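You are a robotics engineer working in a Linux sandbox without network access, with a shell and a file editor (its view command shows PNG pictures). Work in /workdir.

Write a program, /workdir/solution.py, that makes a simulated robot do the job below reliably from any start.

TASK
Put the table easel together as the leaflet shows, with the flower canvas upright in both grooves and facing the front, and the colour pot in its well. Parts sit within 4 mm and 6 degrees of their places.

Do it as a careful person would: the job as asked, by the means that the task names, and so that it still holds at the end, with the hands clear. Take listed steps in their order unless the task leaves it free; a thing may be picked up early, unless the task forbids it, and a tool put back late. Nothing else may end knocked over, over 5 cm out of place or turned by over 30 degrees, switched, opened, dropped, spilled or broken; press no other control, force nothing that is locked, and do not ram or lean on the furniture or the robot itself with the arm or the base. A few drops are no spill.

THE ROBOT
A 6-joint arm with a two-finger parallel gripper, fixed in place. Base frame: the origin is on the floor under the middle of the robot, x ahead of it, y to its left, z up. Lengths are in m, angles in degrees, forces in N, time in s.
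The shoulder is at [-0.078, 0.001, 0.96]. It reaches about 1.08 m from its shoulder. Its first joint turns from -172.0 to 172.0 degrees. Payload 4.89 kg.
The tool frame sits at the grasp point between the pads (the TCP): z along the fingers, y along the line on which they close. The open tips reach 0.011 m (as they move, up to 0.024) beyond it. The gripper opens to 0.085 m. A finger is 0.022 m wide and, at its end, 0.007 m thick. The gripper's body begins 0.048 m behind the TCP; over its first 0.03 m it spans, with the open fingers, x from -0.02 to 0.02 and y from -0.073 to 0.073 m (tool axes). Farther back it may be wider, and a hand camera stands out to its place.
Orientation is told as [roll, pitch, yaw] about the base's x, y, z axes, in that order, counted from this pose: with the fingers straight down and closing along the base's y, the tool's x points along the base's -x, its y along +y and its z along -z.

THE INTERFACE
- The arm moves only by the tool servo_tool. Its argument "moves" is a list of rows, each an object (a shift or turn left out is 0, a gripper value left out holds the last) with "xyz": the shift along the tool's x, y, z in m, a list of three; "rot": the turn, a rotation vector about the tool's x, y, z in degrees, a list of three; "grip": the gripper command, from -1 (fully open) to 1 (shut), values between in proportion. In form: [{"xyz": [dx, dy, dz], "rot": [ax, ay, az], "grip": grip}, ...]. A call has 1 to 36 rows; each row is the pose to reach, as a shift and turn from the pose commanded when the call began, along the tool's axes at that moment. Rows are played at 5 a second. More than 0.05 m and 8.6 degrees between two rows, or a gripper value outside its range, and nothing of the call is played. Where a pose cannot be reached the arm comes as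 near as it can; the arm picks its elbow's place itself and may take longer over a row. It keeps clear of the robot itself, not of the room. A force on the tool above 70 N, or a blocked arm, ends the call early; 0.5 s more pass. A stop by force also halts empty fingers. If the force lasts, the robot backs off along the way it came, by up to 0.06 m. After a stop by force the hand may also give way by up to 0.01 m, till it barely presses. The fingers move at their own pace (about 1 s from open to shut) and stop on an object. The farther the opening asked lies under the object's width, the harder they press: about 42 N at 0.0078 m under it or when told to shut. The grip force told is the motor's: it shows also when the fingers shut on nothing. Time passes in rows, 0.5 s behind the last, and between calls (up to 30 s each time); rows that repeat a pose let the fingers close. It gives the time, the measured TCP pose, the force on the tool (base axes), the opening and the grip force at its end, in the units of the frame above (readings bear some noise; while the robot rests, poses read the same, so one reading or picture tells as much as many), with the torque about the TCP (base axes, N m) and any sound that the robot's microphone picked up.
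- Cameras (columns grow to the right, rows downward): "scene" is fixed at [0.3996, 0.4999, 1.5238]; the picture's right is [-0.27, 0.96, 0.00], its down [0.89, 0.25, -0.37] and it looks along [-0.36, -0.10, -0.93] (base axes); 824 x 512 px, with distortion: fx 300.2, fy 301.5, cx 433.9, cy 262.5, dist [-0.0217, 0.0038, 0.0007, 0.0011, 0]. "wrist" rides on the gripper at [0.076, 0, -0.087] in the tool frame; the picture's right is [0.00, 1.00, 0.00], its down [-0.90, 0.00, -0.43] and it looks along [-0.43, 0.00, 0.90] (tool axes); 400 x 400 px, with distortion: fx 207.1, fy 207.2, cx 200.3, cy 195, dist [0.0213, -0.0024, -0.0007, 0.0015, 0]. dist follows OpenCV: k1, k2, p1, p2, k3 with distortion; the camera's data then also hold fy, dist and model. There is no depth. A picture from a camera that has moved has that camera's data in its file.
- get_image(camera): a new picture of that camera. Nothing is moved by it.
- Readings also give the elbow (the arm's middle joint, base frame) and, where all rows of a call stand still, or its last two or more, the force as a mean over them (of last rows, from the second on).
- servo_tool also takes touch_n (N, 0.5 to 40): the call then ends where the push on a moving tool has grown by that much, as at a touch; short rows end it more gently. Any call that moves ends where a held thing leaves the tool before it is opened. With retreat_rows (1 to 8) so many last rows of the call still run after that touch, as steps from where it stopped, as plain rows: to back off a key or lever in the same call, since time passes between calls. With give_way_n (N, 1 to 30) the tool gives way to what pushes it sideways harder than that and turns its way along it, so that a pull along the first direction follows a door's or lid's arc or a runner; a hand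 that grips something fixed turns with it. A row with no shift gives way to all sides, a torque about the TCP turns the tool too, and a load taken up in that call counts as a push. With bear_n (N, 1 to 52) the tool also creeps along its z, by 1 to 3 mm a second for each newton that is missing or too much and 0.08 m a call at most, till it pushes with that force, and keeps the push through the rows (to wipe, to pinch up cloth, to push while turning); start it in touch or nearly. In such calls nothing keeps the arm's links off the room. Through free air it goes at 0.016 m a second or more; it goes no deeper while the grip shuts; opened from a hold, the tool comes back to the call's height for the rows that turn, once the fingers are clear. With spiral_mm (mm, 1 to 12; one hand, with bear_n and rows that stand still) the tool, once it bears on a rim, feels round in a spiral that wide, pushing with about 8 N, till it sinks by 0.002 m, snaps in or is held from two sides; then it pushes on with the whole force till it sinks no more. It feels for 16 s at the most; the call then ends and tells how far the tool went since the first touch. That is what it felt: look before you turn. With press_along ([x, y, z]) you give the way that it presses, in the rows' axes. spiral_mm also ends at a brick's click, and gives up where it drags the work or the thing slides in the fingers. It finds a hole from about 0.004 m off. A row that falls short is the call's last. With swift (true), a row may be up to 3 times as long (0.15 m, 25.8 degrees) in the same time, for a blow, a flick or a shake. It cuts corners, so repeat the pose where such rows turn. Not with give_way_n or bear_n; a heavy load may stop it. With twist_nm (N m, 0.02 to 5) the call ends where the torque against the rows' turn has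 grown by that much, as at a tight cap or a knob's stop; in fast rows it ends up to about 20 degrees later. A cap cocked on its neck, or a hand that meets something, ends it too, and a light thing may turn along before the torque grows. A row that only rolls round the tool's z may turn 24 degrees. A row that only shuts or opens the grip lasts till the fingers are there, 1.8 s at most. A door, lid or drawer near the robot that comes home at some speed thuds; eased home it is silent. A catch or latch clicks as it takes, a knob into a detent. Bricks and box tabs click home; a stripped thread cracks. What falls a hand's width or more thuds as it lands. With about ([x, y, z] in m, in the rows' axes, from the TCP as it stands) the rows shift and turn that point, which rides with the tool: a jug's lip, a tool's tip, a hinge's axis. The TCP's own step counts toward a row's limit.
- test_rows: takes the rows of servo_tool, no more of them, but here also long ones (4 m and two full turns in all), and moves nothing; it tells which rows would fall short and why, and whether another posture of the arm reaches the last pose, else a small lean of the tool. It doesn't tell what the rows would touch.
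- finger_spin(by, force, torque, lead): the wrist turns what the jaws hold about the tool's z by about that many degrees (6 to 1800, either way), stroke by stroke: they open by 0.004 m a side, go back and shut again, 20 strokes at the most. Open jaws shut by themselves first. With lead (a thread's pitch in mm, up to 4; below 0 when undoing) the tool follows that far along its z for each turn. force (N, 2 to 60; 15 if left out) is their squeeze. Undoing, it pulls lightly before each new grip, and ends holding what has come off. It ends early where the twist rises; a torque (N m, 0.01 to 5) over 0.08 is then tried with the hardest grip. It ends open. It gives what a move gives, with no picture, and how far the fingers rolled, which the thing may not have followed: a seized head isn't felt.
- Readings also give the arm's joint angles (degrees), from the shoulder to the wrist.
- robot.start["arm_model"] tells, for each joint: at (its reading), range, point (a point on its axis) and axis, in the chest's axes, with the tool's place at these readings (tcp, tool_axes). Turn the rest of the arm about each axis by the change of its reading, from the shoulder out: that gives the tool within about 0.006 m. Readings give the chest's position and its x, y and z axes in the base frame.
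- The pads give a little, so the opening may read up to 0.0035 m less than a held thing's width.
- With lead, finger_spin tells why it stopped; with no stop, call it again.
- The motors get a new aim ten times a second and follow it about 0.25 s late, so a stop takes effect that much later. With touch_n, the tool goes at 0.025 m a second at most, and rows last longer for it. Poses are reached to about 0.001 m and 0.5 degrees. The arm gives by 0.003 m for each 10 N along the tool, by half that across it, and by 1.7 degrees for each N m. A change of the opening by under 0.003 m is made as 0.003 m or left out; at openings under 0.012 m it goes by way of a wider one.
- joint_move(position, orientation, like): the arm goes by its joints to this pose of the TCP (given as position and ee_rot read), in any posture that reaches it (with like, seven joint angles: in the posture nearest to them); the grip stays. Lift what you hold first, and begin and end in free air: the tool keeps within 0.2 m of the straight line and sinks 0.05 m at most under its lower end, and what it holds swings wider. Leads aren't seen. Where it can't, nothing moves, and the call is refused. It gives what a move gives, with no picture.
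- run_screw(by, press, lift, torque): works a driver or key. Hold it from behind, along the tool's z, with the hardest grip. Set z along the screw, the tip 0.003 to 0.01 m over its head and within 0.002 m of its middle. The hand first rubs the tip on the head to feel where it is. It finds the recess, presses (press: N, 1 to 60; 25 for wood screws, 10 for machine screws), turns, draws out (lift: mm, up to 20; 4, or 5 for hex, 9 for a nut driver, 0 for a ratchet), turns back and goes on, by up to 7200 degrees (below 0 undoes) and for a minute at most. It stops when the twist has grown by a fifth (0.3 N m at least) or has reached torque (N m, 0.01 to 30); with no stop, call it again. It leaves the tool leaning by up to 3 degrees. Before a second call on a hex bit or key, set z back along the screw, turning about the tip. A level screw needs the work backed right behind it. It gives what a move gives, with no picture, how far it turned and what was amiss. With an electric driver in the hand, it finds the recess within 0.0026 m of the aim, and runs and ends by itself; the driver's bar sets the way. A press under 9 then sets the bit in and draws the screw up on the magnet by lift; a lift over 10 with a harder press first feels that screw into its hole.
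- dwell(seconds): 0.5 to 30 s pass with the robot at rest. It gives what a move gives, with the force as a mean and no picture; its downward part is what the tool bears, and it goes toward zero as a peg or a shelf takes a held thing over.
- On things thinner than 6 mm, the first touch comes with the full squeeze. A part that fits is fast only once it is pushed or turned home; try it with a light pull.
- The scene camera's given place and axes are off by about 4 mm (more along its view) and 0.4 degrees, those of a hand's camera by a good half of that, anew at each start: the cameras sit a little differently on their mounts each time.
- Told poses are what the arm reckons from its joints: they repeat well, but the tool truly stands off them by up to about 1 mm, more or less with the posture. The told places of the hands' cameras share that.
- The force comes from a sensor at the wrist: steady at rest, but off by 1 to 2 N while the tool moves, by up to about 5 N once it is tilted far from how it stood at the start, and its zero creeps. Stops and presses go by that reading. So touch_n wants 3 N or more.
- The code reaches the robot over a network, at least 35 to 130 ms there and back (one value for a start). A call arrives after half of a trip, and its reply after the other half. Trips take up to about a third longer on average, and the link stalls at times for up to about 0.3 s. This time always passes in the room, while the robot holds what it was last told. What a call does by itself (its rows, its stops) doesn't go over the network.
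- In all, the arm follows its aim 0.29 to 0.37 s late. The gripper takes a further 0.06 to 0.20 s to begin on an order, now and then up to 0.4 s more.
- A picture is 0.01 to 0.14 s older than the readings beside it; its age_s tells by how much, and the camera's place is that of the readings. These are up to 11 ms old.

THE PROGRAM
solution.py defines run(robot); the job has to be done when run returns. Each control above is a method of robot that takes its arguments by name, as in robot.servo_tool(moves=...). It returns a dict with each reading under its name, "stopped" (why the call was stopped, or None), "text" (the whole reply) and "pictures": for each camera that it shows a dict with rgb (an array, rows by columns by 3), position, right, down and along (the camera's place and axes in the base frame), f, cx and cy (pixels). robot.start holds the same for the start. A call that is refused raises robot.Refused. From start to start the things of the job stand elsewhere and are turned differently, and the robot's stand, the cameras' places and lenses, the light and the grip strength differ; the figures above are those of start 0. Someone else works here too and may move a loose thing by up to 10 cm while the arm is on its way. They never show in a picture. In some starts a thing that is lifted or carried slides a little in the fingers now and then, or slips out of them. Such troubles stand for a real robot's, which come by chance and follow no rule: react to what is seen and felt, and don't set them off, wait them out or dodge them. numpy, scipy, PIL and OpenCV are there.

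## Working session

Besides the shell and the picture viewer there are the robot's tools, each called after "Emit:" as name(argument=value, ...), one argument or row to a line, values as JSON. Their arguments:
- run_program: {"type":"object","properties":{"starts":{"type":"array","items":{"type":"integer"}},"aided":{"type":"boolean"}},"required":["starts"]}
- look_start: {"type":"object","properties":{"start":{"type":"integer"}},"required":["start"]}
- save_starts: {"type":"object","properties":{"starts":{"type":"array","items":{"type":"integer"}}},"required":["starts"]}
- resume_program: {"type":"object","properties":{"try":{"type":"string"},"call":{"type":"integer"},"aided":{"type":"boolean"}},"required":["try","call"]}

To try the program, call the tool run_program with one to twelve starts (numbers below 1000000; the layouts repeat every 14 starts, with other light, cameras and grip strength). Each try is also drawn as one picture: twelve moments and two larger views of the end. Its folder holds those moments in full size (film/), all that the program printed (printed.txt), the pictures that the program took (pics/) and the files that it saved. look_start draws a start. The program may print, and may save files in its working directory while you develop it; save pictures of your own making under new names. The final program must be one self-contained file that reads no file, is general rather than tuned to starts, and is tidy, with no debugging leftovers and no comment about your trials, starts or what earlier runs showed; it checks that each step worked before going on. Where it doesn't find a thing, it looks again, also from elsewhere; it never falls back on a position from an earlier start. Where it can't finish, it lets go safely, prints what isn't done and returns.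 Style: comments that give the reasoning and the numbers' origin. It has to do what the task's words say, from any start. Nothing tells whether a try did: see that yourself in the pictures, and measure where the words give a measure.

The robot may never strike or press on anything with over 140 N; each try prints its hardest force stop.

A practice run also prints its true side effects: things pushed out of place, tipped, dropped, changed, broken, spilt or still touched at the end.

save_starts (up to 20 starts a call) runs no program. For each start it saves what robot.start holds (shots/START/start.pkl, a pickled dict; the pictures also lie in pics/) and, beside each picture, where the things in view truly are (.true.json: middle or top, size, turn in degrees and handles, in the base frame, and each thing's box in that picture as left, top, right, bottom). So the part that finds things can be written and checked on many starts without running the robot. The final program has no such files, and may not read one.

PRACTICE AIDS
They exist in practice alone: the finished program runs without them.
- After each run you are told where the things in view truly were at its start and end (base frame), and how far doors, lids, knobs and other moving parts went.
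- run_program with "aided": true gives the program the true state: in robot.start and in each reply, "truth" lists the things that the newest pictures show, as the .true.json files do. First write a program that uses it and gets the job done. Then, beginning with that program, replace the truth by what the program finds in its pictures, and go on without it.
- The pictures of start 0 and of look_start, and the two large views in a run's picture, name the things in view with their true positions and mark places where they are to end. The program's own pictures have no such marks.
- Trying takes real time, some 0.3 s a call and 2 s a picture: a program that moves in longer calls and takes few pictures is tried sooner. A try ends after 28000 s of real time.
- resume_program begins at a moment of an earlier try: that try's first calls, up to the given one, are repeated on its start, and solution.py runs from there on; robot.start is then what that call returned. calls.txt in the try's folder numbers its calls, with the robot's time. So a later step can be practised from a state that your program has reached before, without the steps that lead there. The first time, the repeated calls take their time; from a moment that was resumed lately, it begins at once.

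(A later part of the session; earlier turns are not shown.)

```bash
cd /workdir && cat src/f_parts.py src/h_plan.py
```

```text
# ----------------------------------------------------------------------------
# The loose parts: how each is held and where it goes
# ----------------------------------------------------------------------------

# By how much the fingers may open beyond a part's width, the best first.
SPARE_TO_TAKE = (26 * MM, 12 * MM)
SPARE_TO_PUT = (14 * MM, 8 * MM)
SPARE_IN_CORNER = (12 * MM, 8 * MM)
LEANS = range(-45, 46, 15)

# tool: the tool's pose in the part's frame; graze: how much deeper the tips go, though they may then touch the floor;
# rough: the pads meet the part at any angle, and may turn it as they shut
Grasp = collections.namedtuple("Grasp", "cost tool width skew graze rough", defaults=(0, 0, False))


def pinches(width, spots, tilts, depths, flips=(0,), skews=(0,), asides=(0,), closing=np.eye(4), cost=0):
    """Grasps from the part's top that close along its y axis, unless `closing` turns them.

    The hand tilts about the closing line. Its tips reach a depth past a spot, and lie aside of it (all in mm).
    A skewed hand leans across the closing line too: it reaches farther, but holds the part by its edges.
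    The first of each list of choices is the best one.
    """
    grasps = []
    for (i, spot), (j, depth), (k, flip), tilt, skew, aside in itertools.product(
            enumerate(spots), enumerate(depths), enumerate(flips), tilts, skews, asides):
        # The pads, 22 mm wide, have to reach 3 mm past a round part's axis, or they squeeze the part out.
        if depth * abs(np.sin(np.radians(tilt))) + (11 - abs(aside)) * abs(np.cos(np.radians(tilt))) > 2.9:
            tool = (frame(np.array(spot) * MM) @ closing @ turn(X, skew) @ turn(Y, tilt) @ turn(Z, flip)
                    @ DOWN @ shift(aside * MM, 0, depth * MM - fingertip(width * MM)))
            worse = 0.7 * ((i + 1) // 2) + 0.8 * j + 0.3 * k + abs(skew) / 5 + abs(aside) / 7
            grasps.append(Grasp(cost + worse, tool, width * MM, skew))
    return grasps


@dataclasses.dataclass(eq=False)
class Part:
    name: str
    shape: Shape
    material: str
    rests: list       # which of its axes may point up while it lies loose, in the order of their use for mounting it
    spins: int        # how many turns about its z look alike; 24 stands for a round part
    grasps: list
    seat: np.ndarray  # its place on the finished easel, in the foot's frame
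    entry: float      # how far above the seat it first meets its holes, groove or well
    side: int = 0     # -1 or 1 for the left or the right post and its knob
    pose: np.ndarray = None  # as last seen; None while it is lost or in the hand
    seated: bool = False
    upset: bool = False      # it may have fallen, and may then lie any way
    tried: list = dataclasses.field(default_factory=list)  # the tool poses in which the hand has gone for it

    def __post_init__(self):
        self.grasps = list(filter(self.fits_hand, self.grasps))

    def fits_hand(self, grasp):
        """Whether the grasp leaves room for the rest of the part, with the fingers open and nearly shut on it."""
        skin = apply(inverse(grasp.tool), self.shape.skin)
        return all(hand(min(grasp.width + spare, FULL_OPENING))[1].distance(skin).min() > 0.5 * MM
                   for spare in SPARE_TO_TAKE + (3 * MM,) * (not grasp.skew))

    @property
    def round(self):
        return self.spins > 2

    def symmetries(self):
        """The turns that leave the part as it was."""
        spins = [turn(Z, 360 * k / self.spins) for k in range(self.spins)]
        return spins + [END_FOR_END @ spin for spin in spins if self.shape is POST]

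    @property
    def coloured(self):
        """Points that show the material's colour. Of the pot only the lid does; its label is white."""
        core = self.shape.core
        return core[core[:, 2] > 24 * MM] if self.shape is POT else core

    def rank(self, pose):
        """Which of its rests the part is in at this pose; one past the last if it leans."""
        up = pose[2, :3]
        up = np.array([np.hypot(*up[:2]), 0, up[2]]) if self.round else up
        return next((k for k, rest in enumerate(self.rests) if angle(up, rest) < 10), len(self.rests))


def make_kit():
    """The loose parts in the leaflet's order."""
    any_tilt, skews = range(-165, 181, 15), (0, 12, -12, 18, -18, 26, -26)
    # For a part that has toppled: from its underside, or from any side with the fingers on its top and its underside.
    both, inverted, all_round, flatwise = (0, 180), (135, 180, -135), range(-135, 181, 45), turn(X, 90)

    def post(name, side):
        tilts = [tilt for tilt in range(-120, 121, 15) if tilt not in (30, 45)]  # at these the camera sees it end-on
        grasps = pinches(12, [(0, 0, 148)], tilts, (16, 8, 3, -2, -5))
        return Part(name, POST, "beech", [X], 24, grasps, shift(side * PITCH, 0, 6 * MM), 30 * MM, side)

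    def knob(name, side):
        grasps = pinches(24, [(0, 0, 10)], any_tilt, (7.5, 6, 4, 1), asides=(0, 5, -5))
        return Part(name, KNOB, "red", [Z, X, -Z], 24, grasps, shift(side * PITCH, 0, 162 * MM), 14 * MM, side)

    def along(height):
        return [(x, 0, height) for x in (0, 18, -18, 36, -36, 50, -50)]

    # Spanned from its tray's edge to its back, the ledge hangs level. By its well it is held off its centre of mass.
    # By its rails or its ends it can only be moved about the board, as the camera would come down on a post.
    ends = [(77, 0, 7), (-77, 0, 7)]
    # The tray's edge is 5 mm high, and a pad climbs over it unless it gets well over 3 mm of that.
    grasps = ([grasp._replace(graze=2 * MM) for grasp in pinches(76, [(0, -24, 8)], [0], [6], both)]
              + pinches(76, [(0, -24, 0)], inverted, (11, 7), both)
              + pinches(40, [(0, -40.5, 9)], [0], [3], both, closing=turn(Z, -90), cost=12)
              + pinches(28, along(14)[3:], LEANS, (6, 3, 0), both, skews, cost=3)
              + pinches(28, ends, all_round, (5, -3), both, cost=9)
              + pinches(14, ends, all_round, (6, 0, -6), both, closing=flatwise, cost=9))
    ledge = Part("ledge", LEDGE, "walnut", [Z, X, -X, -Z, -Y], 1, grasps, shift(z=36 * MM), 140 * MM)
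    canvas = Part("canvas", CANVAS, "canvas", [Z], 1, pinches(12, along(74), LEANS, (14, 6), both),
                  shift(z=50 * MM), 6 * MM)
    grasps = (pinches(28, along(12), LEANS, (9, 6, 3), skews=skews) + pinches(28, along(6), inverted, (6, 3))
              + pinches(20, along(10), all_round, (6, 3), both, closing=flatwise))
    bar = Part("clamp bar", BAR, "walnut", [Z, X, -X, -Z, Y, -Y], 2, grasps, shift(z=134 * MM), 36 * MM)
    pot = Part("colour pot", POT, "pot", [Z, X, -Z], 24, pinches(31, [(0, 0, 20)], any_tilt, (6, 4, 1)),
               ledge.seat @ frame(WELL), 7.5 * MM)
    return [post("right post", 1), post("left post", -1), ledge, canvas, bar,
            knob("right knob", 1), knob("left knob", -1), pot]


# ----------------------------------------------------------------------------
# Choosing grasps
# ----------------------------------------------------------------------------

MAX_LEAN = 50        # degrees; further over, the hand's body comes too near the table
STANDOFF = 55 * MM   # the fingers come in and leave along their own axis for this far

Hold = collections.namedtuple("Hold", "cost grasp tool opening")
Transfer = collections.namedtuple("Transfer", "cost take put")


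class Planner:
    def __init__(self, room):
        self.room = room

    def leeway(self, part, tool, grasp, opening, rise):
        """The hand's least clearance while it comes in open, and while it carries the part `rise` upward."""
        room, least = self.room, np.inf
        stations = [(tool @ shift(z=-back), opening) for back in np.linspace(0, STANDOFF, 4)]
        stations += [(shift(z=up) @ stations[-1][0], opening) for up in (0.03, 0.06, 0.09) if lean(tool) > 5]
        stations += [(shift(z=up) @ tool, grasp.width) for up in np.linspace(0, rise, 2 + int(rise / 0.03))]
        for station, width in stations:
            points = apply(station, hand(width)[1].skin)
            if room.floor_gap(points) < FLOOR_MARGIN or not room.reachable(station):
                return 0.0
            least = min(least, room.gap(points, part))
            if least < 1 * MM:
                break
        return least

    def hold(self, part, grasp, pose, rise, spare, limit=np.inf, symmetries=None):
        """The best way to have the hand in this grasp with the part at this pose, or None."""
        options = []
        for symmetry in symmetries or part.symmetries:
            tool = pose @ symmetry @ grasp.tool
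            # Only a fallen part is worth having one finger much lower than the other.
            posture = lean(tool) < MAX_LEAN and (abs(tool[2, 1]) < 0.45 or part.upset) and self.room.arm.posture(tool)
            if posture:
                # Upright is best, with the tips level, the wrist's roll near its middle and the elbow well bent.
                cost = ((lean(tool) / 25) ** 2 + 8 * abs(tool[2, 1]) + (posture.roll / 150) ** 2
                        + 2 * ramp(posture.elbow, 35, 14))
                # If the part is still where a like hold has been tried, that one may well fail again.
                cost += 2.5 * sum(apart(tool, earlier) < 20 * MM and np.abs(tool - earlier).max() < 0.5
                                  for earlier in part.tried)
                options += [(cost + 0.7 * k, tool, min(grasp.width + extra, FULL_OPENING))
                            for k, extra in enumerate(spare)]
        best = None
        for cost, tool, opening in sorted(options, key=lambda option: option[0]):
            if cost >= limit:
                break
            leeway = self.leeway(part, tool, grasp, opening, rise)
            # The camera has to see how the part sits in the fingers.
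            sight = self.room.in_sight(apply(tool, self.room.arm.mount[:3, 3]), apply(pose, part.shape.core), part)
            cost += 5 * ramp(leeway, 7 * MM, 1 * MM) + 15 * ramp(sight, 0.7, 0.3)
            if leeway >= 1 * MM and cost < limit:
                best, limit = Hold(cost, grasp, tool, opening), cost
        return best

    def take(self, part, grasp, pose, limit=np.inf):
        return self.hold(part, grasp, pose, 40 * MM, SPARE_TO_TAKE, limit)

    def put(self, part, grasp, pose, rise, limit=np.inf):
        return self.hold(part, grasp, pose, rise + 15 * MM, SPARE_TO_PUT, limit)

    def direct(self, part, start, limit=np.inf):
        """The best transfer from the start straight to the part's seat, once its turn has come, or None."""
        best, seat = None, self.room.place(part)

        def least_cost(grasp):
            return grasp.cost + (lean(seat @ grasp.tool) / 25) ** 2

        with self.room.built_up_to(part):
            for grasp in sorted(part.grasps, key=least_cost):
                hopeful = not grasp.skew and lean(seat @ grasp.tool) < MAX_LEAN and least_cost(grasp) < limit
                take = hopeful and self.take(part, grasp, start, limit - least_cost(grasp))
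                put = take and self.put(part, grasp, seat, part.entry, limit - grasp.cost - take.cost)
                if put:
                    limit = grasp.cost + take.cost + put.cost
                    best = Transfer(limit, take, put)
        return best

    def press(self, part):
        """A tool pose in which the shut fingertips, or their lower edge, rest on the knob's top once it is home."""
        top = frame(np.r_[self.room.post_top(part.side)[:2], self.room.place(part)[2, 3] + KNOB_HEIGHT])
        for tilt, edge in ((0, 0), (15, 10 * MM), (30, 10 * MM)):
            hold = self.hold(part, Grasp(0, turn(Y, tilt) @ DOWN @ shift(edge, 0, -fingertip(0)), 0), top, 0.03, [0])
            if hold:
                return hold.tool
        raise Trouble(f"the {part.name}'s top is out of reach")

    def squaring(self, part):
        """A hold on a knob that sits on its post, with the fingers closing the way that it leans, or None."""
        top = self.room.post_top(part.side)
        leaning = apply(part.pose, part.shape.middle) - top
        upright = frame(np.r_[top[:2], part.pose[2, 3]]) @ turn(Z, np.degrees(np.arctan2(-leaning[0], leaning[1])))
        spins = [turn(Z, half + off) for half in (0, 180) for off in (0, 15, -15)]
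        holds = (self.hold(part, grasp, upright, 0, SPARE_TO_TAKE, symmetries=spins)
                 for grasp in sorted(part.grasps, key=lambda grasp: grasp.cost + lean(grasp.tool) / 25))
        return next(filter(None, holds), None)

    def regrip(self, part):
        """The best hold for easing a part that sits on the easel to its place, or None."""
        best, limit, move = None, np.inf, self.room.correction(part, part.pose)
        for grasp in part.grasps:
            hold = not grasp.skew and self.hold(part, grasp, part.pose, 0, SPARE_TO_PUT, limit - grasp.cost)
            if hold and self.leeway(part, move @ hold.tool, grasp, hold.opening, 0) >= 1 * MM:
                best, limit = hold, grasp.cost + hold.cost
        return best

    def free_places(self, part, rest, near):
        """For each spot in the board's front half, the poses in which the part could rest there with room round it."""
        room, shape = self.room, part.shape
        spots = [room.board @ shift(x, y) for x in np.arange(-0.25, 0.26, 0.05) for y in (-0.05, -0.09, -0.01)]
        wish = 0.8 * near + 0.2 * room.arm.shoulder  # a short way off, toward the robot
        for spot in sorted(spots, key=lambda spot: np.hypot(*(spot[:3, 3] - wish)[:2])):
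            poses = [spot @ shift(z=3 * MM) @ turn(Z, yaw) @ shape.resting(rest)
                     for yaw in ([0] if part.round and rest[2] else range(0, 360, 30))]
            yield [pose for pose in poses if room.gap(apply(pose, shape.skin), part) > 25 * MM
                   and (np.abs(apply(inverse(room.board) @ pose, shape.corners)[:, :2]) < (0.32, 0.14)).all()]

    def parkings(self, part, takes, rests):
        """For one rest and free spot after another, the transfers that leave the part there, the best first."""
        for rest in rests if takes else ():
            for poses in self.free_places(part, rest, takes[0].tool[:3, 3]):
                transfers = []
                for pose in poses:
                    best, limit = None, np.inf
                    for take in takes:
                        put = self.put(part, take.grasp, pose, 0, limit - take.grasp.cost - take.cost)
                        if put:
                            limit = take.grasp.cost + take.cost + put.cost
                            best = Transfer(limit, take, put)
                    transfers += [best] * bool(best)
                if transfers:
                    yield sorted(transfers, key=lambda transfer: transfer.cost)

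    def stopover(self, part):
        """A transfer to a place from which a second grasp gets the part to its seat, else to a better rest, or None."""
        takes = [take for grasp in part.grasps if (take := self.take(part, grasp, part.pose))]
        takes.sort(key=lambda take: take.grasp.cost + take.cost)
        for rest in part.rests:
            for firsts in itertools.islice(self.parkings(part, takes, [rest]), 6):
                best, limit = None, np.inf
                for first in firsts:
                    second = self.direct(part, first.put.tool @ inverse(first.put.grasp.tool), limit - first.cost)
                    if second:
                        best, limit = first, first.cost + second.cost
                if best:
                    return best
        return next(self.parkings(part, takes, part.rests[:part.rank(part.pose)]), [None])[0]

    def snatch(self, part):
        """Any hold at all on a knob or the pot, for getting it out of a corner where no grasp fits, or None."""
        level = inverse(part.pose) @ frame(apply(part.pose, part.shape.middle))
        grasps = []
        for yaw in range(0, 360, 15):
            closing = level @ turn(Z, yaw)
            width = np.ptp(part.shape.skin @ closing[:3, 1]) / MM  # widest from edge to edge, which holds least well
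            grasps += pinches(width, [(0, 0, 0)], LEANS, (8, 4, 1), (0,), (0, 12, -12), (0, 5, -5), closing, width / 4)
        best, limit = None, np.inf
        for grasp in sorted(grasps, key=lambda grasp: grasp.cost):
            hold = self.hold(part, grasp._replace(rough=True), part.pose, 40 * MM, SPARE_IN_CORNER,
                             limit - grasp.cost, [np.eye(4)])
            if hold:
                best, limit = hold, grasp.cost + hold.cost
        return best

    def refuge(self, part, take):
        """Where to leave a held part that is not to go to its seat: on a free spot, else where it came from."""
        parkings = next(self.parkings(part, [take], part.rests), None)
        return parkings[0].put.tool if parkings else take.tool
```

```bash
cd /workdir && cat src/c_vision.py && cat tmp/posts.py | head -20
```

```text
# ----------------------------------------------------------------------------
# Pictures
# ----------------------------------------------------------------------------

def camera_frame(picture):
    axes = np.array([picture["right"], picture["down"], picture["along"]]).T
    return frame(picture["position"], Rotation.from_matrix(axes).as_matrix())


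class Shot:
    """A picture freed of its lens distortion, with the place it was taken from."""

    def __init__(self, picture, camera, tool=None, gap=None):
        self.camera, self.tool, self.gap = camera, tool, gap
        self.focal = np.array([picture["f"], picture.get("fy", picture["f"])])
        self.centre = np.array([picture["cx"], picture["cy"]])
        self.size = np.array(picture["rgb"].shape[1::-1])
        matrix = np.array([[self.focal[0], 0, self.centre[0]], [0, self.focal[1], self.centre[1]], [0, 0, 1]])
        maps = cv2.initUndistortRectifyMap(matrix, np.array(picture.get("dist", np.zeros(5))), None, matrix,
                                           tuple(self.size), cv2.CV_32FC1)
        self.rgb = cv2.remap(np.asarray(picture["rgb"], np.float32), *maps, cv2.INTER_CUBIC,
                             borderMode=cv2.BORDER_REPLICATE).clip(0, 255)
        # In logarithms, brightness and colour cast are mere offsets.
        self.log = np.log(cv2.GaussianBlur(self.rgb, (0, 0), 0.7) + 6)
        self.masks = {}  # material: its likeness in each pixel, once worked out

    @property
    def eye(self):
        return self.camera[:3, 3]

    def project(self, points):
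        local = apply(inverse(self.camera), points)
        return local[..., :2] / np.maximum(local[..., 2:], 1e-4) * self.focal + self.centre

    def sees(self, points, others=(), border=5):
        """Which points lie in the picture, hidden neither by the hand nor by the other (shape, pose)s."""
        pixels = self.project(points)
        seen = ((pixels > border) & (pixels < self.size - 1 - border)).all(-1)
        covers = [(shape, pose, -0.7 * MM) for shape, pose in others]
        if self.tool is not None:
            covers.append((hand(self.gap)[0], self.tool, 1 * MM))
        for shape, pose, margin in covers:
            back = inverse(pose)
            seen[seen] = ~shape.hides(apply(back, points[seen]), apply(back, self.eye), margin)
        return seen

    def sample(self, image, points):
        pixels = self.project(points).clip(-1, 1e4).astype(np.float32)
        return cv2.remap(image, pixels[..., 0], pixels[..., 1], cv2.INTER_LINEAR, borderMode=cv2.BORDER_REPLICATE)


def ramp(values, low, high):
    return np.clip((values - low) / (high - low), 0, 1).astype(np.float32)


def warmth(shot):
    """Red over blue: about 0.7 higher on the pine board than on the grey table or the floor."""
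    warm = shot.log[..., 0] - shot.log[..., 2]
    return ramp(warm - np.percentile(warm[shot.log[..., 1] > np.log(60)], 25), 0.15, 0.5)


def board_colour(shots, board):
    points = Chart(board, 0.3, 0.13, 0.01).points
    return np.median(np.vstack([shot.sample(shot.log, points)[shot.sees(points)] for shot in shots]), axis=0)


def likeness(shot, white_point, material):
    """How much each pixel looks like the material (0 to 1), judged against the board's colour.

    Typical (red, blue, light) from hand-camera pictures: board (0, 0, 0), table (-0.25, 0.37, -0.2),
    beech (0.13, -0.13, -0.45), walnut (0.15, 0.03, -0.7), knob (0.95, 0.3, -1.1),
    pot lid (-0.16, 0.32, -0.8), canvas (-0.09, 0.22, -0.15). The yellow shirt has a blue of -0.6.
    """
    colour = shot.log - white_point
    light = colour[..., 1]
    red, blue = colour[..., 0] - light, colour[..., 2] - light
    scarlet = ramp(red, 0.4, 0.65)
    off_line = red + 0.62 * blue  # the board, the table and their blends all have this near 0
    if material == "red":
        return scarlet
    if material == "walnut":
        return ramp(off_line, 0.06, 0.12) * ramp(blue, 0.34, 0.24) * ramp(light, -0.15, -0.4) * (1 - scarlet)
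    if material == "beech":
        # On the table it takes on a blue tint but stays red; under a lamp its red is clipped but it stays yellow.
        tan = np.maximum(ramp(red + 0.25 * blue, 0.02, 0.055), ramp(blue, -0.04, -0.1))
        return tan * ramp(blue, -0.42, -0.3) * ramp(off_line, 0.16, 0.1)
    if material == "pot":  # the lid's side is nearly black, and takes on the tint of the board that lights it
        bluish = ramp(blue, 0.1, 0.22) * ramp(red, -0.24, -0.2) * ramp(light, -0.2, -0.5) * (1 - scarlet)
        return np.maximum(bluish, ramp(light, -1.1, -1.4) * ramp(red, 0.1, 0.04))
    # Where a lamp has driven the picture's red to its limit, the canvas looks less red than it is.
    reddish = np.maximum(ramp(red, -0.23, -0.18), ramp(shot.rgb[..., 0], 225, 245))
    return ramp(blue, 0.06, 0.14) * reddish * ramp(light, -0.9, -0.6)


def edge_field(shot):
    """The picture's edges as vectors at twice their angle, so that like edges add up and clutter cancels."""
    grey = shot.rgb.mean(2)
    down, right = np.gradient(grey) / (grey + 60)
    twice, clearness = 2 * np.arctan2(right, -down), np.pad(ramp(np.hypot(down, right), 0.015, 0.06)[5:-5, 5:-5], 5)
    return cv2.GaussianBlur(np.dstack([clearness * np.cos(twice), clearness * np.sin(twice)]), (0, 0), 2)


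# ----------------------------------------------------------------------------
# Coarse search: pictures are laid flat on a level plane and matched with footprints
# ----------------------------------------------------------------------------

class Chart:
    """A level grid of square cells round the origin of a frame."""

    def __init__(self, pose, half_x, half_y, cell):
        self.pose, self.cell = pose, cell
        xs, ys = (np.arange(-round(half / cell), round(half / cell) + 1) * cell for half in (half_x, half_y))
        self.local = np.stack([*np.meshgrid(xs, ys), np.zeros((len(ys), len(xs)))], -1)
        self.points = apply(pose, self.local)

    def paint(self, shots, feature, others=()):
        """The feature's mean over the shots in each cell, and the number of shots that see the cell."""
        total, count = np.zeros((2, *self.points.shape[:2]), np.float32)
        for shot in shots:
            seen = shot.sees(self.points, others)
            total += seen * shot.sample(feature(shot), self.points)
            count += seen
        return total / np.maximum(count, 1), count

    def match(self, values, known, footprint, radius, band, yaws):
        """The best score in each cell, and its yaw: how much more of the feature lies on the
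        footprint than in a band round it. Unseen cells count for half a miss."""
        stamp = Chart(np.eye(4), radius + band, radius + band, self.cell).local
        best, best_yaw = np.full(values.shape, -np.inf), np.zeros(values.shape)
        signed = np.where(known, values - 0.5, 0).astype(np.float32)
        for yaw in yaws:
            inside = footprint(apply(turn(Z, -yaw), stamp))
            around = ~inside & (ndimage.distance_transform_edt(~inside) * self.cell <= band)
            kernel = inside / inside.sum() - around / around.sum()
            score = cv2.filter2D(signed, -1, kernel.astype(np.float32), borderType=cv2.BORDER_CONSTANT)
            best_yaw[score > best] = yaw
            best = np.maximum(best, score)
        return best, best_yaw

    def peaks(self, score, yaw, count, spacing):
        """The highest local maxima as (score, pose)."""
        top = np.argwhere(score == ndimage.maximum_filter(score, 2 * round(spacing / self.cell) + 1))
        top = sorted(map(tuple, top), key=lambda cell: -score[cell])[:count]
        return [(score[cell], self.pose @ frame(self.local[cell]) @ turn(Z, yaw[cell])) for cell in top]


def guess_board(shots):
    """The likeliest place of the work board within the arm's reach, as (score, pose)."""
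    chart = Chart(shift(z=USUAL_BOARD_HEIGHT), 1.2, 1.2, 0.01)
    values, count = chart.paint(shots, warmth)
    score, yaw = chart.match(values, count > 0, lambda points: BOARD.distance(points - 4 * MM * Z) < 0,
                             BOARD.radius, 0.025, range(0, 180, 3))
    score, pose = chart.peaks(score, yaw, 1, 0.1)[0]
    # The board is laid out for whoever stands in front of it.
    return score, pose if pose[:2, 1] @ pose[:2, 3] > 0 else pose @ turn(Z, 180)
exec(open('/workdir/tmp/dev.py').read())
import re
FINAL={'037_start301':(46,47,21),'037_start304':(51,-12,112),'037_start305':(-124,149,-2),'037_start306':(-73,116,-2),'037_start307':(-104,-65,28)}
BASE={'038_start301':(534,696,746),'038_start306':(416,710,751)}
J=re.compile(r'judge (.*?) \[(.*?)\] \[(.*?)\] at \[(.*?)\] tilt ([-\d.]+) yaw ([-\d.]+)')
def parse(l):
    m=J.match(l)
    if not m: return None
    f=lambda s:np.array(s.split(),float)
    return m[1],f(m[2]).mean()*f(m[3]).min()/1e4,f(m[4])/1000,float(m[5]),float(m[6])
def cases(runs=None):
    for run in runs or sorted(os.path.basename(os.path.dirname(p)) for p in glob.glob('/workdir/runs/03[7-9]*/trace.txt')+glob.glob('/workdir/runs/04*/trace.txt')):
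        L=open(f'/workdir/runs/{run}/trace.txt').read().split('\n')
        drops=[k for k,l in enumerate(L) if l.startswith('DROP') and 'post' in l]
        if not drops: continue
        arm,room,S=room_from(run)
        finder=Finder(room,board_colour(S[2:5] if S[0].tool is None else S[:3],room.board))
        for k in drops:
            name=' '.join(L[k].split()[1:3]);part=next(p for p in room.parts if p.name==name)
            for p in room.parts: p.pose=None;p.seated=False;p.upset=False
```

```bash
cd /workdir && cat src/j_hand.py
```

```text
# ----------------------------------------------------------------------------
# Taking, fitting and letting go
# ----------------------------------------------------------------------------

HOVER = 9 * MM   # above the first contact; from there on the part is lowered by feel
FINE = 0.8 * MM  # the arm stops 0.3 s late; with rows this short that adds 3 N to a touch
COARSE = 4 * MM
TOUCH = 3.5      # N; a knob that is pushed on a rim with 8 N tips in the fingers
# A knob's fit takes 14 N or more. Arm and fingers give 0.5 mm a newton: these overtravels press with 30 and 38 N.
OVERTRAVELS = (15 * MM, 19 * MM)
# Sideways offsets to try when a part lands on a rim. The holes catch what is within 1.1 mm of their middle.
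POKES = sorted((np.array([i + j % 2 / 2, j * 0.87, 0]) * 1.6 * MM for i in range(-3, 3) for j in range(-2, 3)),
               key=np.linalg.norm)[:19]
SLIDE_REACH = 20  # px; how far a held part's edges are followed

Outline = collections.namedtuple("Outline", "offsets weight edges")


class Handler:
    def __init__(self, arm, room, lookout):
        self.arm, self.room, self.lookout = arm, room, lookout
        self.held = None     # the part in the fingers
        self.taken = None    # the hold that it was taken with
        self.outline = None  # how it looked between the fingers when it was last measured there
        self.slid = False    # whether it has slid since it was taken

    @property
    def in_hand(self):
        return self.room.load[1]

    def carried(self):
        """The held part's pose in the room."""
        return self.arm.tool @ self.in_hand

    def gripping(self):
        return self.held is not None and self.arm.gap > self.taken.grasp.width - 5 * MM

    def last_look(self, part):
        """Makes sure that nobody has moved the part since it was measured, and returns the shot."""
        finder, shot = self.lookout.finder, self.arm.shoot()
        if not part.seated and finder.showing(part, part.pose, [shot]):
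            if finder.judge(part, part.pose, [shot], spread(1, 1)).score < 0.75 * CONVINCING:
                raise Trouble(f"the {part.name} is no longer where it was")
        return shot

    def grasp(self, part, hold, shots=()):
        """Takes hold of the part. With the shots that it was measured in, it is measured anew on the way in."""
        arm, room, tool = self.arm, self.room, hold.tool
        part.tried.append(tool)
        arm.grip(hold.opening)
        room.travel(tool @ shift(z=-STANDOFF))
        if shots:
            pose = self.lookout.finder.confirm(part, part.pose, shots + [self.last_look(part)]).pose
            mended = pose @ inverse(part.pose) @ tool
            if apart(mended, tool) > 6 * MM or np.abs(mended - tool)[:3, :3].max() > 0.15:  # more than was planned for
                raise Trouble(f"the {part.name} does not lie as it seemed to")
            tool, part.pose = mended, pose
            arm.glide(tool @ shift(z=-STANDOFF), COARSE)
        part.upset = True  # till it has been set down again
        if arm.creep(tool @ shift(z=hold.grasp.graze), 5) and apart(arm.tool, tool) > 2 * MM:
            raise Trouble(f"the fingers met something on their way to the {part.name}")
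        self.last_look(part)
        arm.grip(0)
        # In a sound grip the opening reads within 0.5 mm of the width, or 2 mm less with a pad on the ledge's well.
        # A skewed hand spans the part's edges.
        sound = -2.6 * MM < arm.gap - hold.grasp.width < (7 if hold.grasp.skew else 2.5) * MM
        if not (arm.gap > hold.grasp.width / 2 if hold.grasp.rough else sound):
            arm.grip(hold.opening)
            raise Trouble(f"the fingers did not get the {part.name}")
        # Closing centres the part between the pads, but does not make up for where the hand fell short.
        room.load = (part.shape, frame(apply(inverse(arm.tool), tool[:3, 3]) * [1, 0, 1]) @ inverse(hold.grasp.tool))
        self.held, self.taken, self.slid, part.pose = part, hold._replace(tool=arm.tool), False, None

    def shoot_load(self):
        """A shot of the held part, placed in the tool frame."""
        shot = self.arm.shoot()
        note("truth", err(self.held.shape, shot.tool @ self.in_hand))
        shot.camera, shot.tool, shot.gap = self.arm.mount, np.eye(4), self.taken.grasp.width
        return shot

    def pads(self):
        """The middle of the pads' grip in the tool frame, its z turned about the closing line to point down."""
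        down = -self.arm.tool[2, :3]
        return shift(z=fingertip(self.taken.grasp.width) - 8 * MM) @ turn(Y, np.degrees(np.arctan2(down[0], down[2])))

    def measure_load(self, shot, guess, doubt):
        """Fits the held part, and notes where each of its edges lies in the picture and how clear it is."""
        part = self.held
        sighting = self.lookout.finder.judge(part, guess, [shot], doubt, self.pads(), in_front=True)
        if sighting.score < 0.6 * CONVINCING:
            raise Trouble(f"the {part.name} does not sit in the fingers as it should")
        self.room.load = (part.shape, sighting.pose)
        note("truth2", err(part.shape, self.carried()))
        offsets, clearness = Edges(shot, part.shape, sighting.pose, [], 2).nearest()
        edges = Edges(shot, part.shape, sighting.pose, [], SLIDE_REACH)
        edges.weight *= clearness
        self.outline = Outline(offsets[:, None], edges.weight / edges.support(offsets[:, None]), edges)

    def pick_up(self, part, hold, shots):
        """Grasps the part, measures it between the fingers while it still stands, and lifts it."""
        self.grasp(part, hold, shots)
        # One view tells distance only to 2 mm, so the picture may mend the planned grasp by little.
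        aside = 0.3 + abs(self.arm.gap - hold.grasp.width) / MM / 2
        doubt = spread((0.5, aside, 0.5), (0.3 + abs(hold.grasp.skew), 0.5, 0.5))
        self.measure_load(self.shoot_load(), self.in_hand, doubt)
        self.lift()
        self.check_hold()

    def lift(self):
        """Straight up, till the load is out of whatever it stood in."""
        arm, room = self.arm, self.room
        rise = 25 * MM
        while rise < 0.18 and room.reachable(shift(z=rise + 10 * MM) @ arm.aim):
            if room.gap(apply(shift(z=rise) @ self.carried(), self.held.shape.skin)) > 10 * MM:
                break
            rise += 10 * MM
        if arm.creep(shift(z=rise) @ arm.aim, 10):
            raise Trouble(f"the {self.held.name} did not come up")

    def check_hold(self):
        """Finds out whether the part has slid in the fingers, and if so, how it sits now."""
        part, outline = self.held, self.outline
        if not self.gripping():
            raise Trouble(f"the {part.name} slipped out of the fingers")
        shot = self.shoot_load()
        edges = Edges(shot, part.shape, self.in_hand, [], SLIDE_REACH)
        edges.weight = outline.weight
        # Flat pads leave the part free only to slide between them and to swing about the closing line.
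        # It slides mostly along the vertical, which is another way in the hand if the hand has tilted meanwhile.
        # A post that hangs plumb has no cause to swing, and the camera would hardly see that it had.
        pads, tilted = self.pads(), np.linalg.norm(self.arm.tool[2, :3] - self.taken.tool[2, :3])
        swing = 0.7 if part.shape is POST and angle(self.carried()[:3, 2], Z) < 10 else 5
        doubt = spread((1 + 4 * tilted, 0.3, 6), (0.7 + abs(self.taken.grasp.skew) / 2, swing, 0.7))

        def likeness_after(steps):
            shifts = outline.offsets + outline.edges.jacobian(pads) @ steps.T
            return edges.support(shifts) - 0.01 * ((steps / doubt) ** 2).sum(1)

        slide = best_trial(likeness_after, doubt)
        still, slid = likeness_after(np.array([np.zeros(6), slide]))
        note("hold", "SLID" * int(slid > still + 0.1 or still < 0.45), "%.2f px" % (slid - still), "still %.2f" % still, slide * ([1000] * 3 + [57.3] * 3))
        # A new background alone makes a difference of up to 0.06, a slide of 2 mm mostly one of 0.2 or more.
        if slid > still + 0.1 or still < 0.45:
            guess = pads @ twist(slide) @ inverse(pads) @ self.in_hand
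            self.measure_load(shot, guess, doubt * (0.4 if slid > 0.6 else 1))
            self.slid = True

    def release(self, opening):
        """Opens the fingers and draws them back."""
        self.held.pose = self.carried()
        self.arm.grip(max(opening, self.arm.gap + 6 * MM))
        self.held, self.room.load = None, None
        self.back_off()

    def back_off(self):
        self.arm.creep(self.arm.aim @ shift(z=-STANDOFF), 15, 5 * MM)

    def set_down(self, put):
        """Stands the held part on the board, away from its seat."""
        arm, part, spot = self.arm, self.held, put.tool @ inverse(put.grasp.tool)
        self.room.travel(shift(z=25 * MM) @ spot @ inverse(self.in_hand))
        self.check_hold()
        tool = spot @ inverse(self.in_hand)
        rows = between(arm.aim, shift(z=5 * MM) @ tool, COARSE, 1)
        if not arm.play(rows + between(rows[-1], shift(z=-15 * MM) @ tool, FINE, 1), touch_n=TOUCH):
            raise Trouble(f"the {part.name} did not come down on the board")
        self.release(put.opening)
        part.upset = part.rank(part.pose) > 0  # in any other rest it may roll or topple

    def target(self, part):
        """The part's seat, going by the parts that it rests on as they were measured."""
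        room, place = self.room, self.room.place(part)
        if part.shape is POT:
            return frame(apply(room.part(LEDGE).pose, WELL), place[:3, :3])
        if part.shape in (CANVAS, BAR):
            # The canvas has to line up with the ledge's groove, and the bar's groove with the canvas's top.
            under, top = (room.part(LEDGE), 17 * MM) if part.shape is CANVAS else (room.part(CANVAS), 87 * MM)
            offset = inverse(place) @ under.pose @ shift(z=top)
            return place @ shift(y=offset[1, 3]) @ turn(Z, heading(offset))
        return place

    def way_in(self, part):
        """The part's poses, close together, from the hover to a little below its seat."""
        seat, top = self.target(part), self.room.post_top

        def above(height):
            return shift(z=height) @ seat

        # The posts rock in their sockets: their tops are met where they are, and then drawn upright.
        if part.shape in (LEDGE, BAR):
            # Held askew, the part catches the tops one after the other, however far apart they are.
            askew = turn(Z, np.degrees(np.arctan2(*(top(1) - top(-1))[1::-1]))) @ turn(Y, 2.5)
            drop, mouth = 2 * PITCH * np.sin(np.radians(2.5)), part.shape.rims[0, 2]

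            def over(side, depth):
                return frame(top(side) - depth * Z) @ askew @ shift(-side * PITCH, 0, -mouth)

            legs = [(over(1, -HOVER), FINE), (over(1, 4 * MM), FINE), (over(-1, 4 * MM - drop), FINE),
                    (over(-1, 3 * MM), FINE), (above(part.entry - 22 * MM), 2 * MM), (above(10 * MM), COARSE)]
        elif part.shape is KNOB:
            legs = [(frame(top(part.side) + height * Z, seat[:3, :3]), FINE) for height in (HOVER, -5 * MM)]
            legs.append((above(5 * MM), FINE))
        else:
            legs = [(above(part.entry + HOVER), FINE), (above(max(part.entry - 4 * MM, 6 * MM)), FINE),
                    (above(5 * MM), 2 * MM)]
        legs.append((above(-8 * MM), FINE))
        return [legs[0][0]] + [pose for (a, _), (b, step) in zip(legs, legs[1:]) for pose in line(a, b, step)]

    def spin(self, part, put):
        """Which of the part's look-alike turns the planned hold has it in."""
        return turn(Z, heading(inverse(self.room.place(part)) @ put.tool @ inverse(put.grasp.tool)))

    def carry(self, part, put):
        """Takes the held part to the hover above its seat."""
        hover = self.way_in(part)[0] @ self.spin(part, put)
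        self.room.travel(shift(z=10 * MM) @ hover @ inverse(self.in_hand))
        self.check_hold()
        self.arm.creep(hover @ inverse(self.in_hand), TOUCH, 2 * MM)

    def insert(self, part, put):
        """Lowers the held part into its seat by feel. Where it lands on a rim, it tries a little to the side."""
        arm = self.arm
        way = [pose @ self.spin(part, put) for pose in self.way_in(part)]

        def descend(poke, touch):
            """Returns how far above its seat the part came to rest."""
            level = self.carried()[2, 3]
            rows = [frame(poke) @ pose @ inverse(self.in_hand) for pose in way if pose[2, 3] < level + FINE / 2]
            if rows:
                arm.play(between(arm.aim, rows[0], FINE, 1) + rows[1:], touch_n=touch)
            if not self.gripping():
                raise Trouble(f"the {part.name} slipped out of the fingers")
            note("poke", poke * 1000, "height", (self.carried()[2, 3] - self.target(part)[2, 3]) * 1000)
            return self.carried()[2, 3] - self.target(part)[2, 3]

        # How far below the rim a part must get to count as in. A knob goes on freely for only 4 mm and then sticks.
        depth = {KNOB: 2.2 * MM, POST: 18 * MM}.get(part.shape, part.entry - 3 * MM)
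        across = self.room.foot.pose[:3, 1]
        pokes = [y * MM * across for y in (0, 1, -1, 2, -2, 3, -3)] if part.shape is CANVAS else list(POKES)
        rim, landings = part.entry, []
        if self.slid and part.shape is KNOB:
            # The picture tells the slide to 2 mm only, so the post's top is gauged by a touch beside the hole.
            rim = descend(4 * MM * arm.tool[:3, 1], TOUCH)
            arm.glide(shift(z=5 * MM) @ arm.aim)
        if part.shape is POST and angle((self.taken.tool @ self.in_hand)[:3, 2], Z) > 10:
            # The pictures hardly tell how far a post that was taken lying sticks out. A touch before its socket does.
            arm.glide(shift(z=10 * MM) @ arm.aim)
            longer = descend(-18 * MM * across, TOUCH) - rim
            arm.glide(shift(z=HOVER) @ arm.aim)
            # What was wrong in its length may have been put down to a swing: a quarter of a degree for each mm.
            self.measure_load(self.shoot_load(), self.in_hand @ shift(z=-longer),
                              spread(0.3, (0.7, 0.3 + abs(longer) / MM / 4, 0.3)))
            # Hanging 3 degrees askew it sticks this far in, and would lift the foot. Once let go, it slides home.
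            depth = 10 * MM
        while pokes:
            poke = pokes.pop(0)
            height = descend(poke, TOUCH)
            if height < -6 * MM:
                raise Trouble(f"the {part.name} met nothing at its seat")
            if height < rim - depth:
                if part.shape is KNOB:
                    descend(poke, 7)
                self.release(put.opening)
                part.seated = True
                return
            if height - 1 * MM > rim:
                # The part hangs lower in the fingers than it seemed, so an earlier landing may have been the seat.
                rim = height - 1 * MM
                pokes = [earlier for level, earlier in landings if level < rim - depth][:1] + pokes
            landings.append((height, poke))
            # Far enough up to leave the groove or the well, in case the part was in it after all.
            arm.glide(shift(z=(5 * MM if part.shape in (LEDGE, BAR) else max(rim - height, 0) + 8 * MM)) @ arm.aim)
            self.check_hold()
        raise Trouble(f"the {part.name} would not go into its seat")

    def press_home(self, home):
        """Presses a knob down from its top, as it would slide in the fingers before it is home."""
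        arm = self.arm
        arm.grip(0)
        self.room.travel(shift(z=22 * MM) @ home)
        for overtravel in OVERTRAVELS + (None,):
            touched = arm.creep(shift(z=-5 * MM) @ home, TOUCH, 1.5 * MM)
            height = arm.tool[2, 3] - home[2, 3]
            note("pressed", height * 1000, touched)
            if not touched or height < 2 * MM or overtravel is None:
                break
            # The arm sags outward under the load. Coming back along the same line takes the knob back with it.
            bottom = shift(z=-overtravel) @ home
            arm.play(between(arm.aim, bottom, 2 * MM, 1) + [bottom] * 3
                     + between(bottom, shift(z=height + 2 * MM) @ home, COARSE, 1), touch_n=40)
        arm.glide(shift(z=35 * MM) @ home, 10 * MM)

    def square_up(self, hold):
        """Shuts the flat pads on a cocked knob, which sets it upright on its post."""
        self.arm.grip(hold.opening)
        self.room.travel(hold.tool @ shift(z=-STANDOFF))
        if not self.arm.creep(hold.tool, 5):
            self.arm.grip(0)
            self.arm.grip(hold.opening)
        self.back_off()

    def straighten(self, part, hold):
        """Grips a part that sits off its place on the easel, and eases it there."""
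        move = self.room.correction(part, part.pose)
        self.grasp(part, hold)
        self.arm.creep(move @ hold.tool, 6, FINE)
        self.release(hold.opening)

    def bring_down(self, refuge):
        """Takes a part that may sit anyhow in the fingers over the refuge, and lowers it till it rests on something."""
        arm, room = self.arm, self.room
        with contextlib.suppress(Trouble):
            self.lift()
            room.travel(shift(z=(55 if self.held.shape is POST else 30) * MM) @ refuge, touch_n=6)
        if self.laden():
            height = room.body(arm.aim)[:, 2].min() - room.board[2, 3]
            arm.creep(shift(z=-height - 20 * MM) @ arm.aim, TOUCH, 1.2 * MM)

    def laden(self):
        """Whether the part is still in the fingers in any way; one that has slid may hang by some other edge."""
        if self.held is not None:
            self.arm.grip(0)
        return self.held is not None and self.arm.gap > 3 * MM

    def let_go(self):
        """Empties the hand and draws it clear."""
        if self.laden():
            self.release(self.taken.opening)
        else:
            self.held, self.room.load = None, None
            if self.room.clearance(self.arm.aim) < TRAVEL_MARGIN:
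                self.back_off()
```

```bash
cd /workdir && cat src/g_room.py src/b_models.py
```

```text
# ----------------------------------------------------------------------------
# What stands where, and how the hand gets round it
# ----------------------------------------------------------------------------

TRAVEL_MARGIN = 18 * MM  # kept free round the hand and its load on the way, as the arm rounds corners
FLOOR_MARGIN = 1.5 * MM  # fingertips may come this near to the board or the table
LINK_RADIUS = 55 * MM    # the wrist's housings and the forearm


class Room:
    def __init__(self, arm):
        self.arm = arm
        self.board = None
        self.fixtures = {}  # shape: pose
        self.foot = Part("foot", FOOT, "beech", [Z], 1, [], np.eye(4), 0)
        self.parts = make_kit()
        self.load = None  # what the hand carries: (shape, pose in the tool frame)

    def set_board(self, board):
        self.board = board
        self.fixtures = {POST_STAND: board @ POST_STAND_ON_BOARD, CANVAS_STAND: board @ CANVAS_STAND_ON_BOARD}

    def part(self, shape, side=0):
        return next(part for part in self.parts if part.shape is shape and part.side == side)

    def place(self, part):
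        """Where the part belongs on the finished easel."""
        return self.foot.pose @ part.seat

    def move_easel(self, pose):
        """Puts the foot at this pose, with all that sits on it."""
        move = pose @ inverse(self.foot.pose)
        for part in [self.foot] + [part for part in self.parts if part.seated]:
            part.pose = move @ part.pose

    def post_top(self, side):
        return apply(self.part(POST, side).pose, POST_LENGTH * Z)

    def correction(self, part, pose):
        """The least move that takes the part from this pose to its place."""
        place, step = self.place(part), 1e-3 if part.round else 360 / part.spins
        return place @ turn(Z, step * round(heading(inverse(place) @ pose) / step)) @ inverse(pose)

    def misfit(self, part):
        """How far a part is off its place, as a share of the 4 mm and 6 degrees that the task allows."""
        move, middle = self.correction(part, part.pose), apply(part.pose, part.shape.middle)
        turned = np.degrees(np.linalg.norm(untwist(move)[3:]))
        return max(np.linalg.norm(apply(move, middle) - middle) / (4 * MM), turned / 6)

    def entered(self, part, pose):
        """Whether the part would be in its seat or on the way in at this pose."""
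        move, middle = self.correction(part, pose), apply(pose, part.shape.middle)
        way = apply(move, middle) - middle
        return (np.hypot(*way[:2]) < 8 * MM and -way[2] < part.entry - 1 * MM
                and np.linalg.norm(untwist(move)[3:]) < np.radians(15))

    @contextlib.contextmanager
    def built_up_to(self, part):
        """The room as it will be when this part's turn has come."""
        earlier = {other: other.pose for other in self.parts[:self.parts.index(part)] if not other.seated}
        for other in earlier:
            other.pose = self.place(other)
        try:
            yield
        finally:
            for other, pose in earlier.items():
                other.pose = pose

    def things(self, *without):
        """The fixtures and the parts whose places are known, as (shape, pose)."""
        parts = [part for part in [self.foot] + self.parts if part.pose is not None and part not in without]
        return [(BACKGROUND, self.board), *self.fixtures.items()] + [(part.shape, part.pose) for part in parts]

    def over_table(self, points):
        """Which points lie over the stretch of the table on which a part may be."""
        local = apply(inverse(self.board), points) * [1, 1, 0] + 30 * MM * Z  # what is above the tub is out too
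        return (BACKGROUND.distance(local) > -10 * MM) & (local[..., 1] > TABLE.boxes[0, 1, 0])

    def floor_gap(self, points):
        local = apply(inverse(self.board), points)
        return np.minimum(BOARD.distance(local), TABLE.distance(local)).min()

    def gap(self, points, *without):
        """The least distance from the points to anything but the floor, up to 0.1 m."""
        least = 0.1
        for shape, pose in self.things(*without):
            local = apply(inverse(pose), points)
            local = local[((local - shape.middle) ** 2).sum(1) < (shape.radius + max(least, 0)) ** 2]
            if len(local):
                least = min(least, shape.distance(local).min())
        return least

    def in_sight(self, eye, points, *without):
        """The share of the points that nothing hides from the eye."""
        hidden = [shape.hides(apply(inverse(pose), points), apply(inverse(pose), eye), -0.7 * MM)
                  for shape, pose in self.things(*without)]
        return 1 - np.any(hidden, axis=0).mean()

    def reachable(self, tool):
        """The posture for this tool pose, if there is one that keeps the wrist off everything."""
        posture = self.arm.posture(tool)
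        if posture is None or min(self.gap(posture.links), self.floor_gap(posture.links)) < LINK_RADIUS + 10 * MM:
            return None
        return posture

    def body(self, tool, opening=None):
        """Points all over the hand and its load."""
        points = hand(opening or self.arm.gap)[1].skin
        if self.load is not None:
            points = np.vstack([points, apply(self.load[1], self.load[0].skin)])
        return apply(tool, points)

    def clearance(self, tool, opening=None):
        points = self.body(tool, opening)
        return min(self.gap(points), self.floor_gap(points))

    def raised(self, tool, height):
        """The tool lifted to the height, and drawn in toward the shoulder as far as the reach demands."""
        if height <= tool[2, 3]:
            return tool
        inward = unit((self.arm.shoulder - tool[:3, 3]) * [1, 1, 0])
        for pull in np.arange(0, 0.16, 0.01):
            lifted = frame((height - tool[2, 3]) * Z + pull * inward) @ tool
            if self.arm.posture(lifted):
                return lifted
        return shift(z=height - tool[2, 3]) @ tool

    def route(self, start, end, lowest=None, tight=1 * MM):
        """Rows from start to end over the lowest arch that is free, or None.

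        The straight way down to the end needs only the tight margin, as does the way up from the start.
        """
        postures = [self.arm.posture(start), self.arm.posture(end)]
        # The wrist can't roll right round, which decides the way that the hand turns.
        yaw_change = None if None in postures else np.diff([p.base - p.roll for p in postures])[0]
        near_start = min(1 * MM, self.clearance(start) - 1 * MM)
        step = 30 * MM if self.load else 45 * MM
        lowest = lowest or min(start[2, 3], end[2, 3])
        for height in np.arange(lowest, self.board[2, 3] + 0.48, 0.02):
            up, over = self.raised(start, height), self.raised(end, height)
            middle = between(up, over, step, 7.5, yaw_change)
            short = apart(start, end) < 40 * MM and len(middle) < 4
            margin = min([TRAVEL_MARGIN] + [self.clearance(tool) for tool in (start, end) if short])
            legs = [(middle, margin - 2 * MM)]
            legs = [(between(start, up, step, 7.5), near_start)] * (up is not start) + legs
            legs += [(between(over, end, step, 7.5), tight)] * (over is not end)
            # An arm that starts in an awkward posture is allowed the rows that lead out of it.
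            postured = itertools.dropwhile(lambda tool: not (postures[0] or self.arm.posture(tool)),
                                           (tool for rows, _ in legs for tool in rows))
            if all(map(self.reachable, postured)) and all(self.clearance(tool) >= margin
                                                          for rows, margin in legs for tool in rows):
                # A repeated row at each corner lets the lagging arm catch up.
                return [tool for rows, _ in legs for tool in rows + rows[-1:]]
        return None

    def travel(self, tool, **options):
        # On longer ways the load passes over a thing as tall as the pot, should someone have put one there.
        here = self.arm.aim
        sag = here[2, 3] - self.body(here)[:, 2].min()
        lowest = max(min(here[2, 3], tool[2, 3]), self.board[2, 3] + 50 * MM + sag)
        rows = self.route(here, tool, lowest if apart(here, tool) > 60 * MM else None)
        if rows is None:
            raise Trouble("found no free way for the hand")
        stopped = self.arm.play(rows, **options)
        if stopped:
            raise Trouble(stopped)

    def viewpoints(self, target, distance, yaw, slant):
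        """Free tool poses that show the target just beyond the fingertips, those most like the wish first.

        The yaw is the bearing of the view.
        """
        # The part of the picture that the fingers leave free lies 13 degrees off the tool's axis.
        spot = self.arm.mount[:3, 3] + turn(Y, -13)[:3, 2] * distance
        changes = itertools.product(range(-180, 180, 15), (-15, 0, 15, 30, 45), (0, 0.05, 0.1))
        for swing, tilt, back in sorted(changes, key=lambda c: abs(c[0]) / 3 + abs(c[1] - slant) + 400 * c[2]):
            tool = frame(target) @ turn(Z, yaw + swing) @ turn(Y, -tilt) @ DOWN @ frame(-spot - back * Z)
            if self.reachable(tool) and self.clearance(tool, FULL_OPENING) > TRAVEL_MARGIN + 10 * MM:
                yield tool


# ----------------------------------------------------------------------------
# The kit. Sizes were measured with the hand camera. Each part has its origin at its
# underside; x runs to the right as seen from the easel's front, y to the back, z up.
# ----------------------------------------------------------------------------

def slab(half_width, y0, y1, z0, z1):
    return (-half_width, half_width, y0, y1, z0, z1)


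def hole_pair(z, radius):
    return [(side * 72, 0, z, radius) for side in (-1, 1)]


PITCH = 72 * MM        # from the easel's middle to either post
POST_LENGTH = 170 * MM
SOCKET_DEPTH = 30 * MM
END_FOR_END = shift(z=POST_LENGTH) @ turn(X, 180)  # a post serves either way up
KNOB_HEIGHT = 27 * MM  # to the touch
WELL = np.array([0, -40.5, 5]) * MM  # the well's floor, on the ledge

BOARD = Shape([slab(330, -150, 150, -9, 0)], spacing=8)  # its origin is on its top face
POST_STAND = Shape([slab(63, -20, 20, 0, 30)])
CANVAS_STAND = Shape([slab(65, 7, 14, 0, 13), slab(65, -14, -7, 0, 13)])
FOOT = Shape([slab(95, -33.7, 18, 4, 36), (95, 114.3, -74.3, 59.3, 0, 22), (-114.3, -95, -74.3, 59.3, 0, 22)],
             rims=hole_pair(36, 6.2))
POST = Shape(lathes=[(0, 0, [(4.8, 0), (5.9, 1.5), (5.9, 168.5), (4.8, 170)])], spacing=2)
LEDGE = Shape([slab(92, -14, 14, 0, 14), slab(62, 7, 14, 14, 20), slab(62, -14, -7, 14, 20), slab(60, -62, -14, 0, 5)],
              lathes=[(0, -40.5, [(20, 5.1), (20, 12.5)])],
              rims=hole_pair(0, 6.8) + hole_pair(14, 6.8) + [(0, -40.5, 12.5, 16.6)])
CANVAS = Shape([slab(60, -6, 6, 0, 90)])
BAR = Shape([slab(92, -14, 14, 6, 20), slab(62, 7, 14, 0, 6), slab(62, -14, -7, 0, 6)],
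            rims=hole_pair(6, 6.8) + hole_pair(20, 6.8))
KNOB = Shape(lathes=[(0, 0, [(11.7, 0), (11.7, 20), (8.9, 26.3)])], rims=[(0, 0, 0, 7)], spacing=2)
POT = Shape(lathes=[(0, 0, [(15.6, 0), (15.6, 23.3)]), (0, 0, [(14.4, 29), (14.4, 39)])], spacing=2)

# The table round the board, and space to keep out of behind it: the tub, the leaning leaflet, the wall.
TABLE = Shape([slab(900, -190, 500, -60, -9)], spacing=500)
BACKGROUND = Shape([(-217, 117, 213, 480, -9, 80), (125, 600, 170, 480, -9, 60), (125, 600, 192, 480, 60, 150),
                    (125, 600, 224, 480, 150, 280), slab(900, 480, 600, -9, 900)], spacing=500)

# The two stands are part of the work board. The foot is loose; its usual place only tells where to look first.
FOOT_ON_BOARD = shift(0, 0.060)
POST_STAND_ON_BOARD = shift(-0.225, 0.090)
CANVAS_STAND_ON_BOARD = shift(0.240, 0.065) @ turn(Z, -90)
USUAL_BOARD_HEIGHT = 0.749  # a 0.74 m table and the 9 mm board; the true height is measured


def fingertip(gap):
    """How far the tips reach past the TCP: they swing on an arc, 11 mm when open, 24 mm near shut."""
    return (24.6 - 0.0025 * (gap / MM - 12) ** 2) * MM


@functools.cache
def _hand(gap):
    inner, tip = gap / 2, fingertip(gap * MM) / MM
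    side = [(-11, 11, inner, inner + 7.5, tip - 14, tip),
            (-11, 11, inner, inner + 13, tip - 38, tip - 14),
            (-20, 20, inner + 2, inner + 26, tip - 58, tip - 38),
            (-20, 20, inner * 0.7, 62 + gap * 0.14, -85, tip - 58)]
    fingers = side + [(x0, x1, -y1, -y0, z0, z1) for x0, x1, y0, y1, z0, z1 in side]
    palm = [(-20, 20, -35, 35, -85, -52)]
    body = [(0, 0, [(38, -200), (38, -78)])]
    rear = [(-55, -33, -18, 18, -125, -85), (38, 70, -5, 5, -125, -100), (62, 100, -15, 15, -118, -80)]
    return Shape(fingers + palm, spacing=50), Shape(fingers + palm + rear, body, spacing=50)


def hand(gap):
    """The hand in the tool frame at this opening: the part that the camera sees, and all of it."""
    return _hand(round(gap / MM))
```

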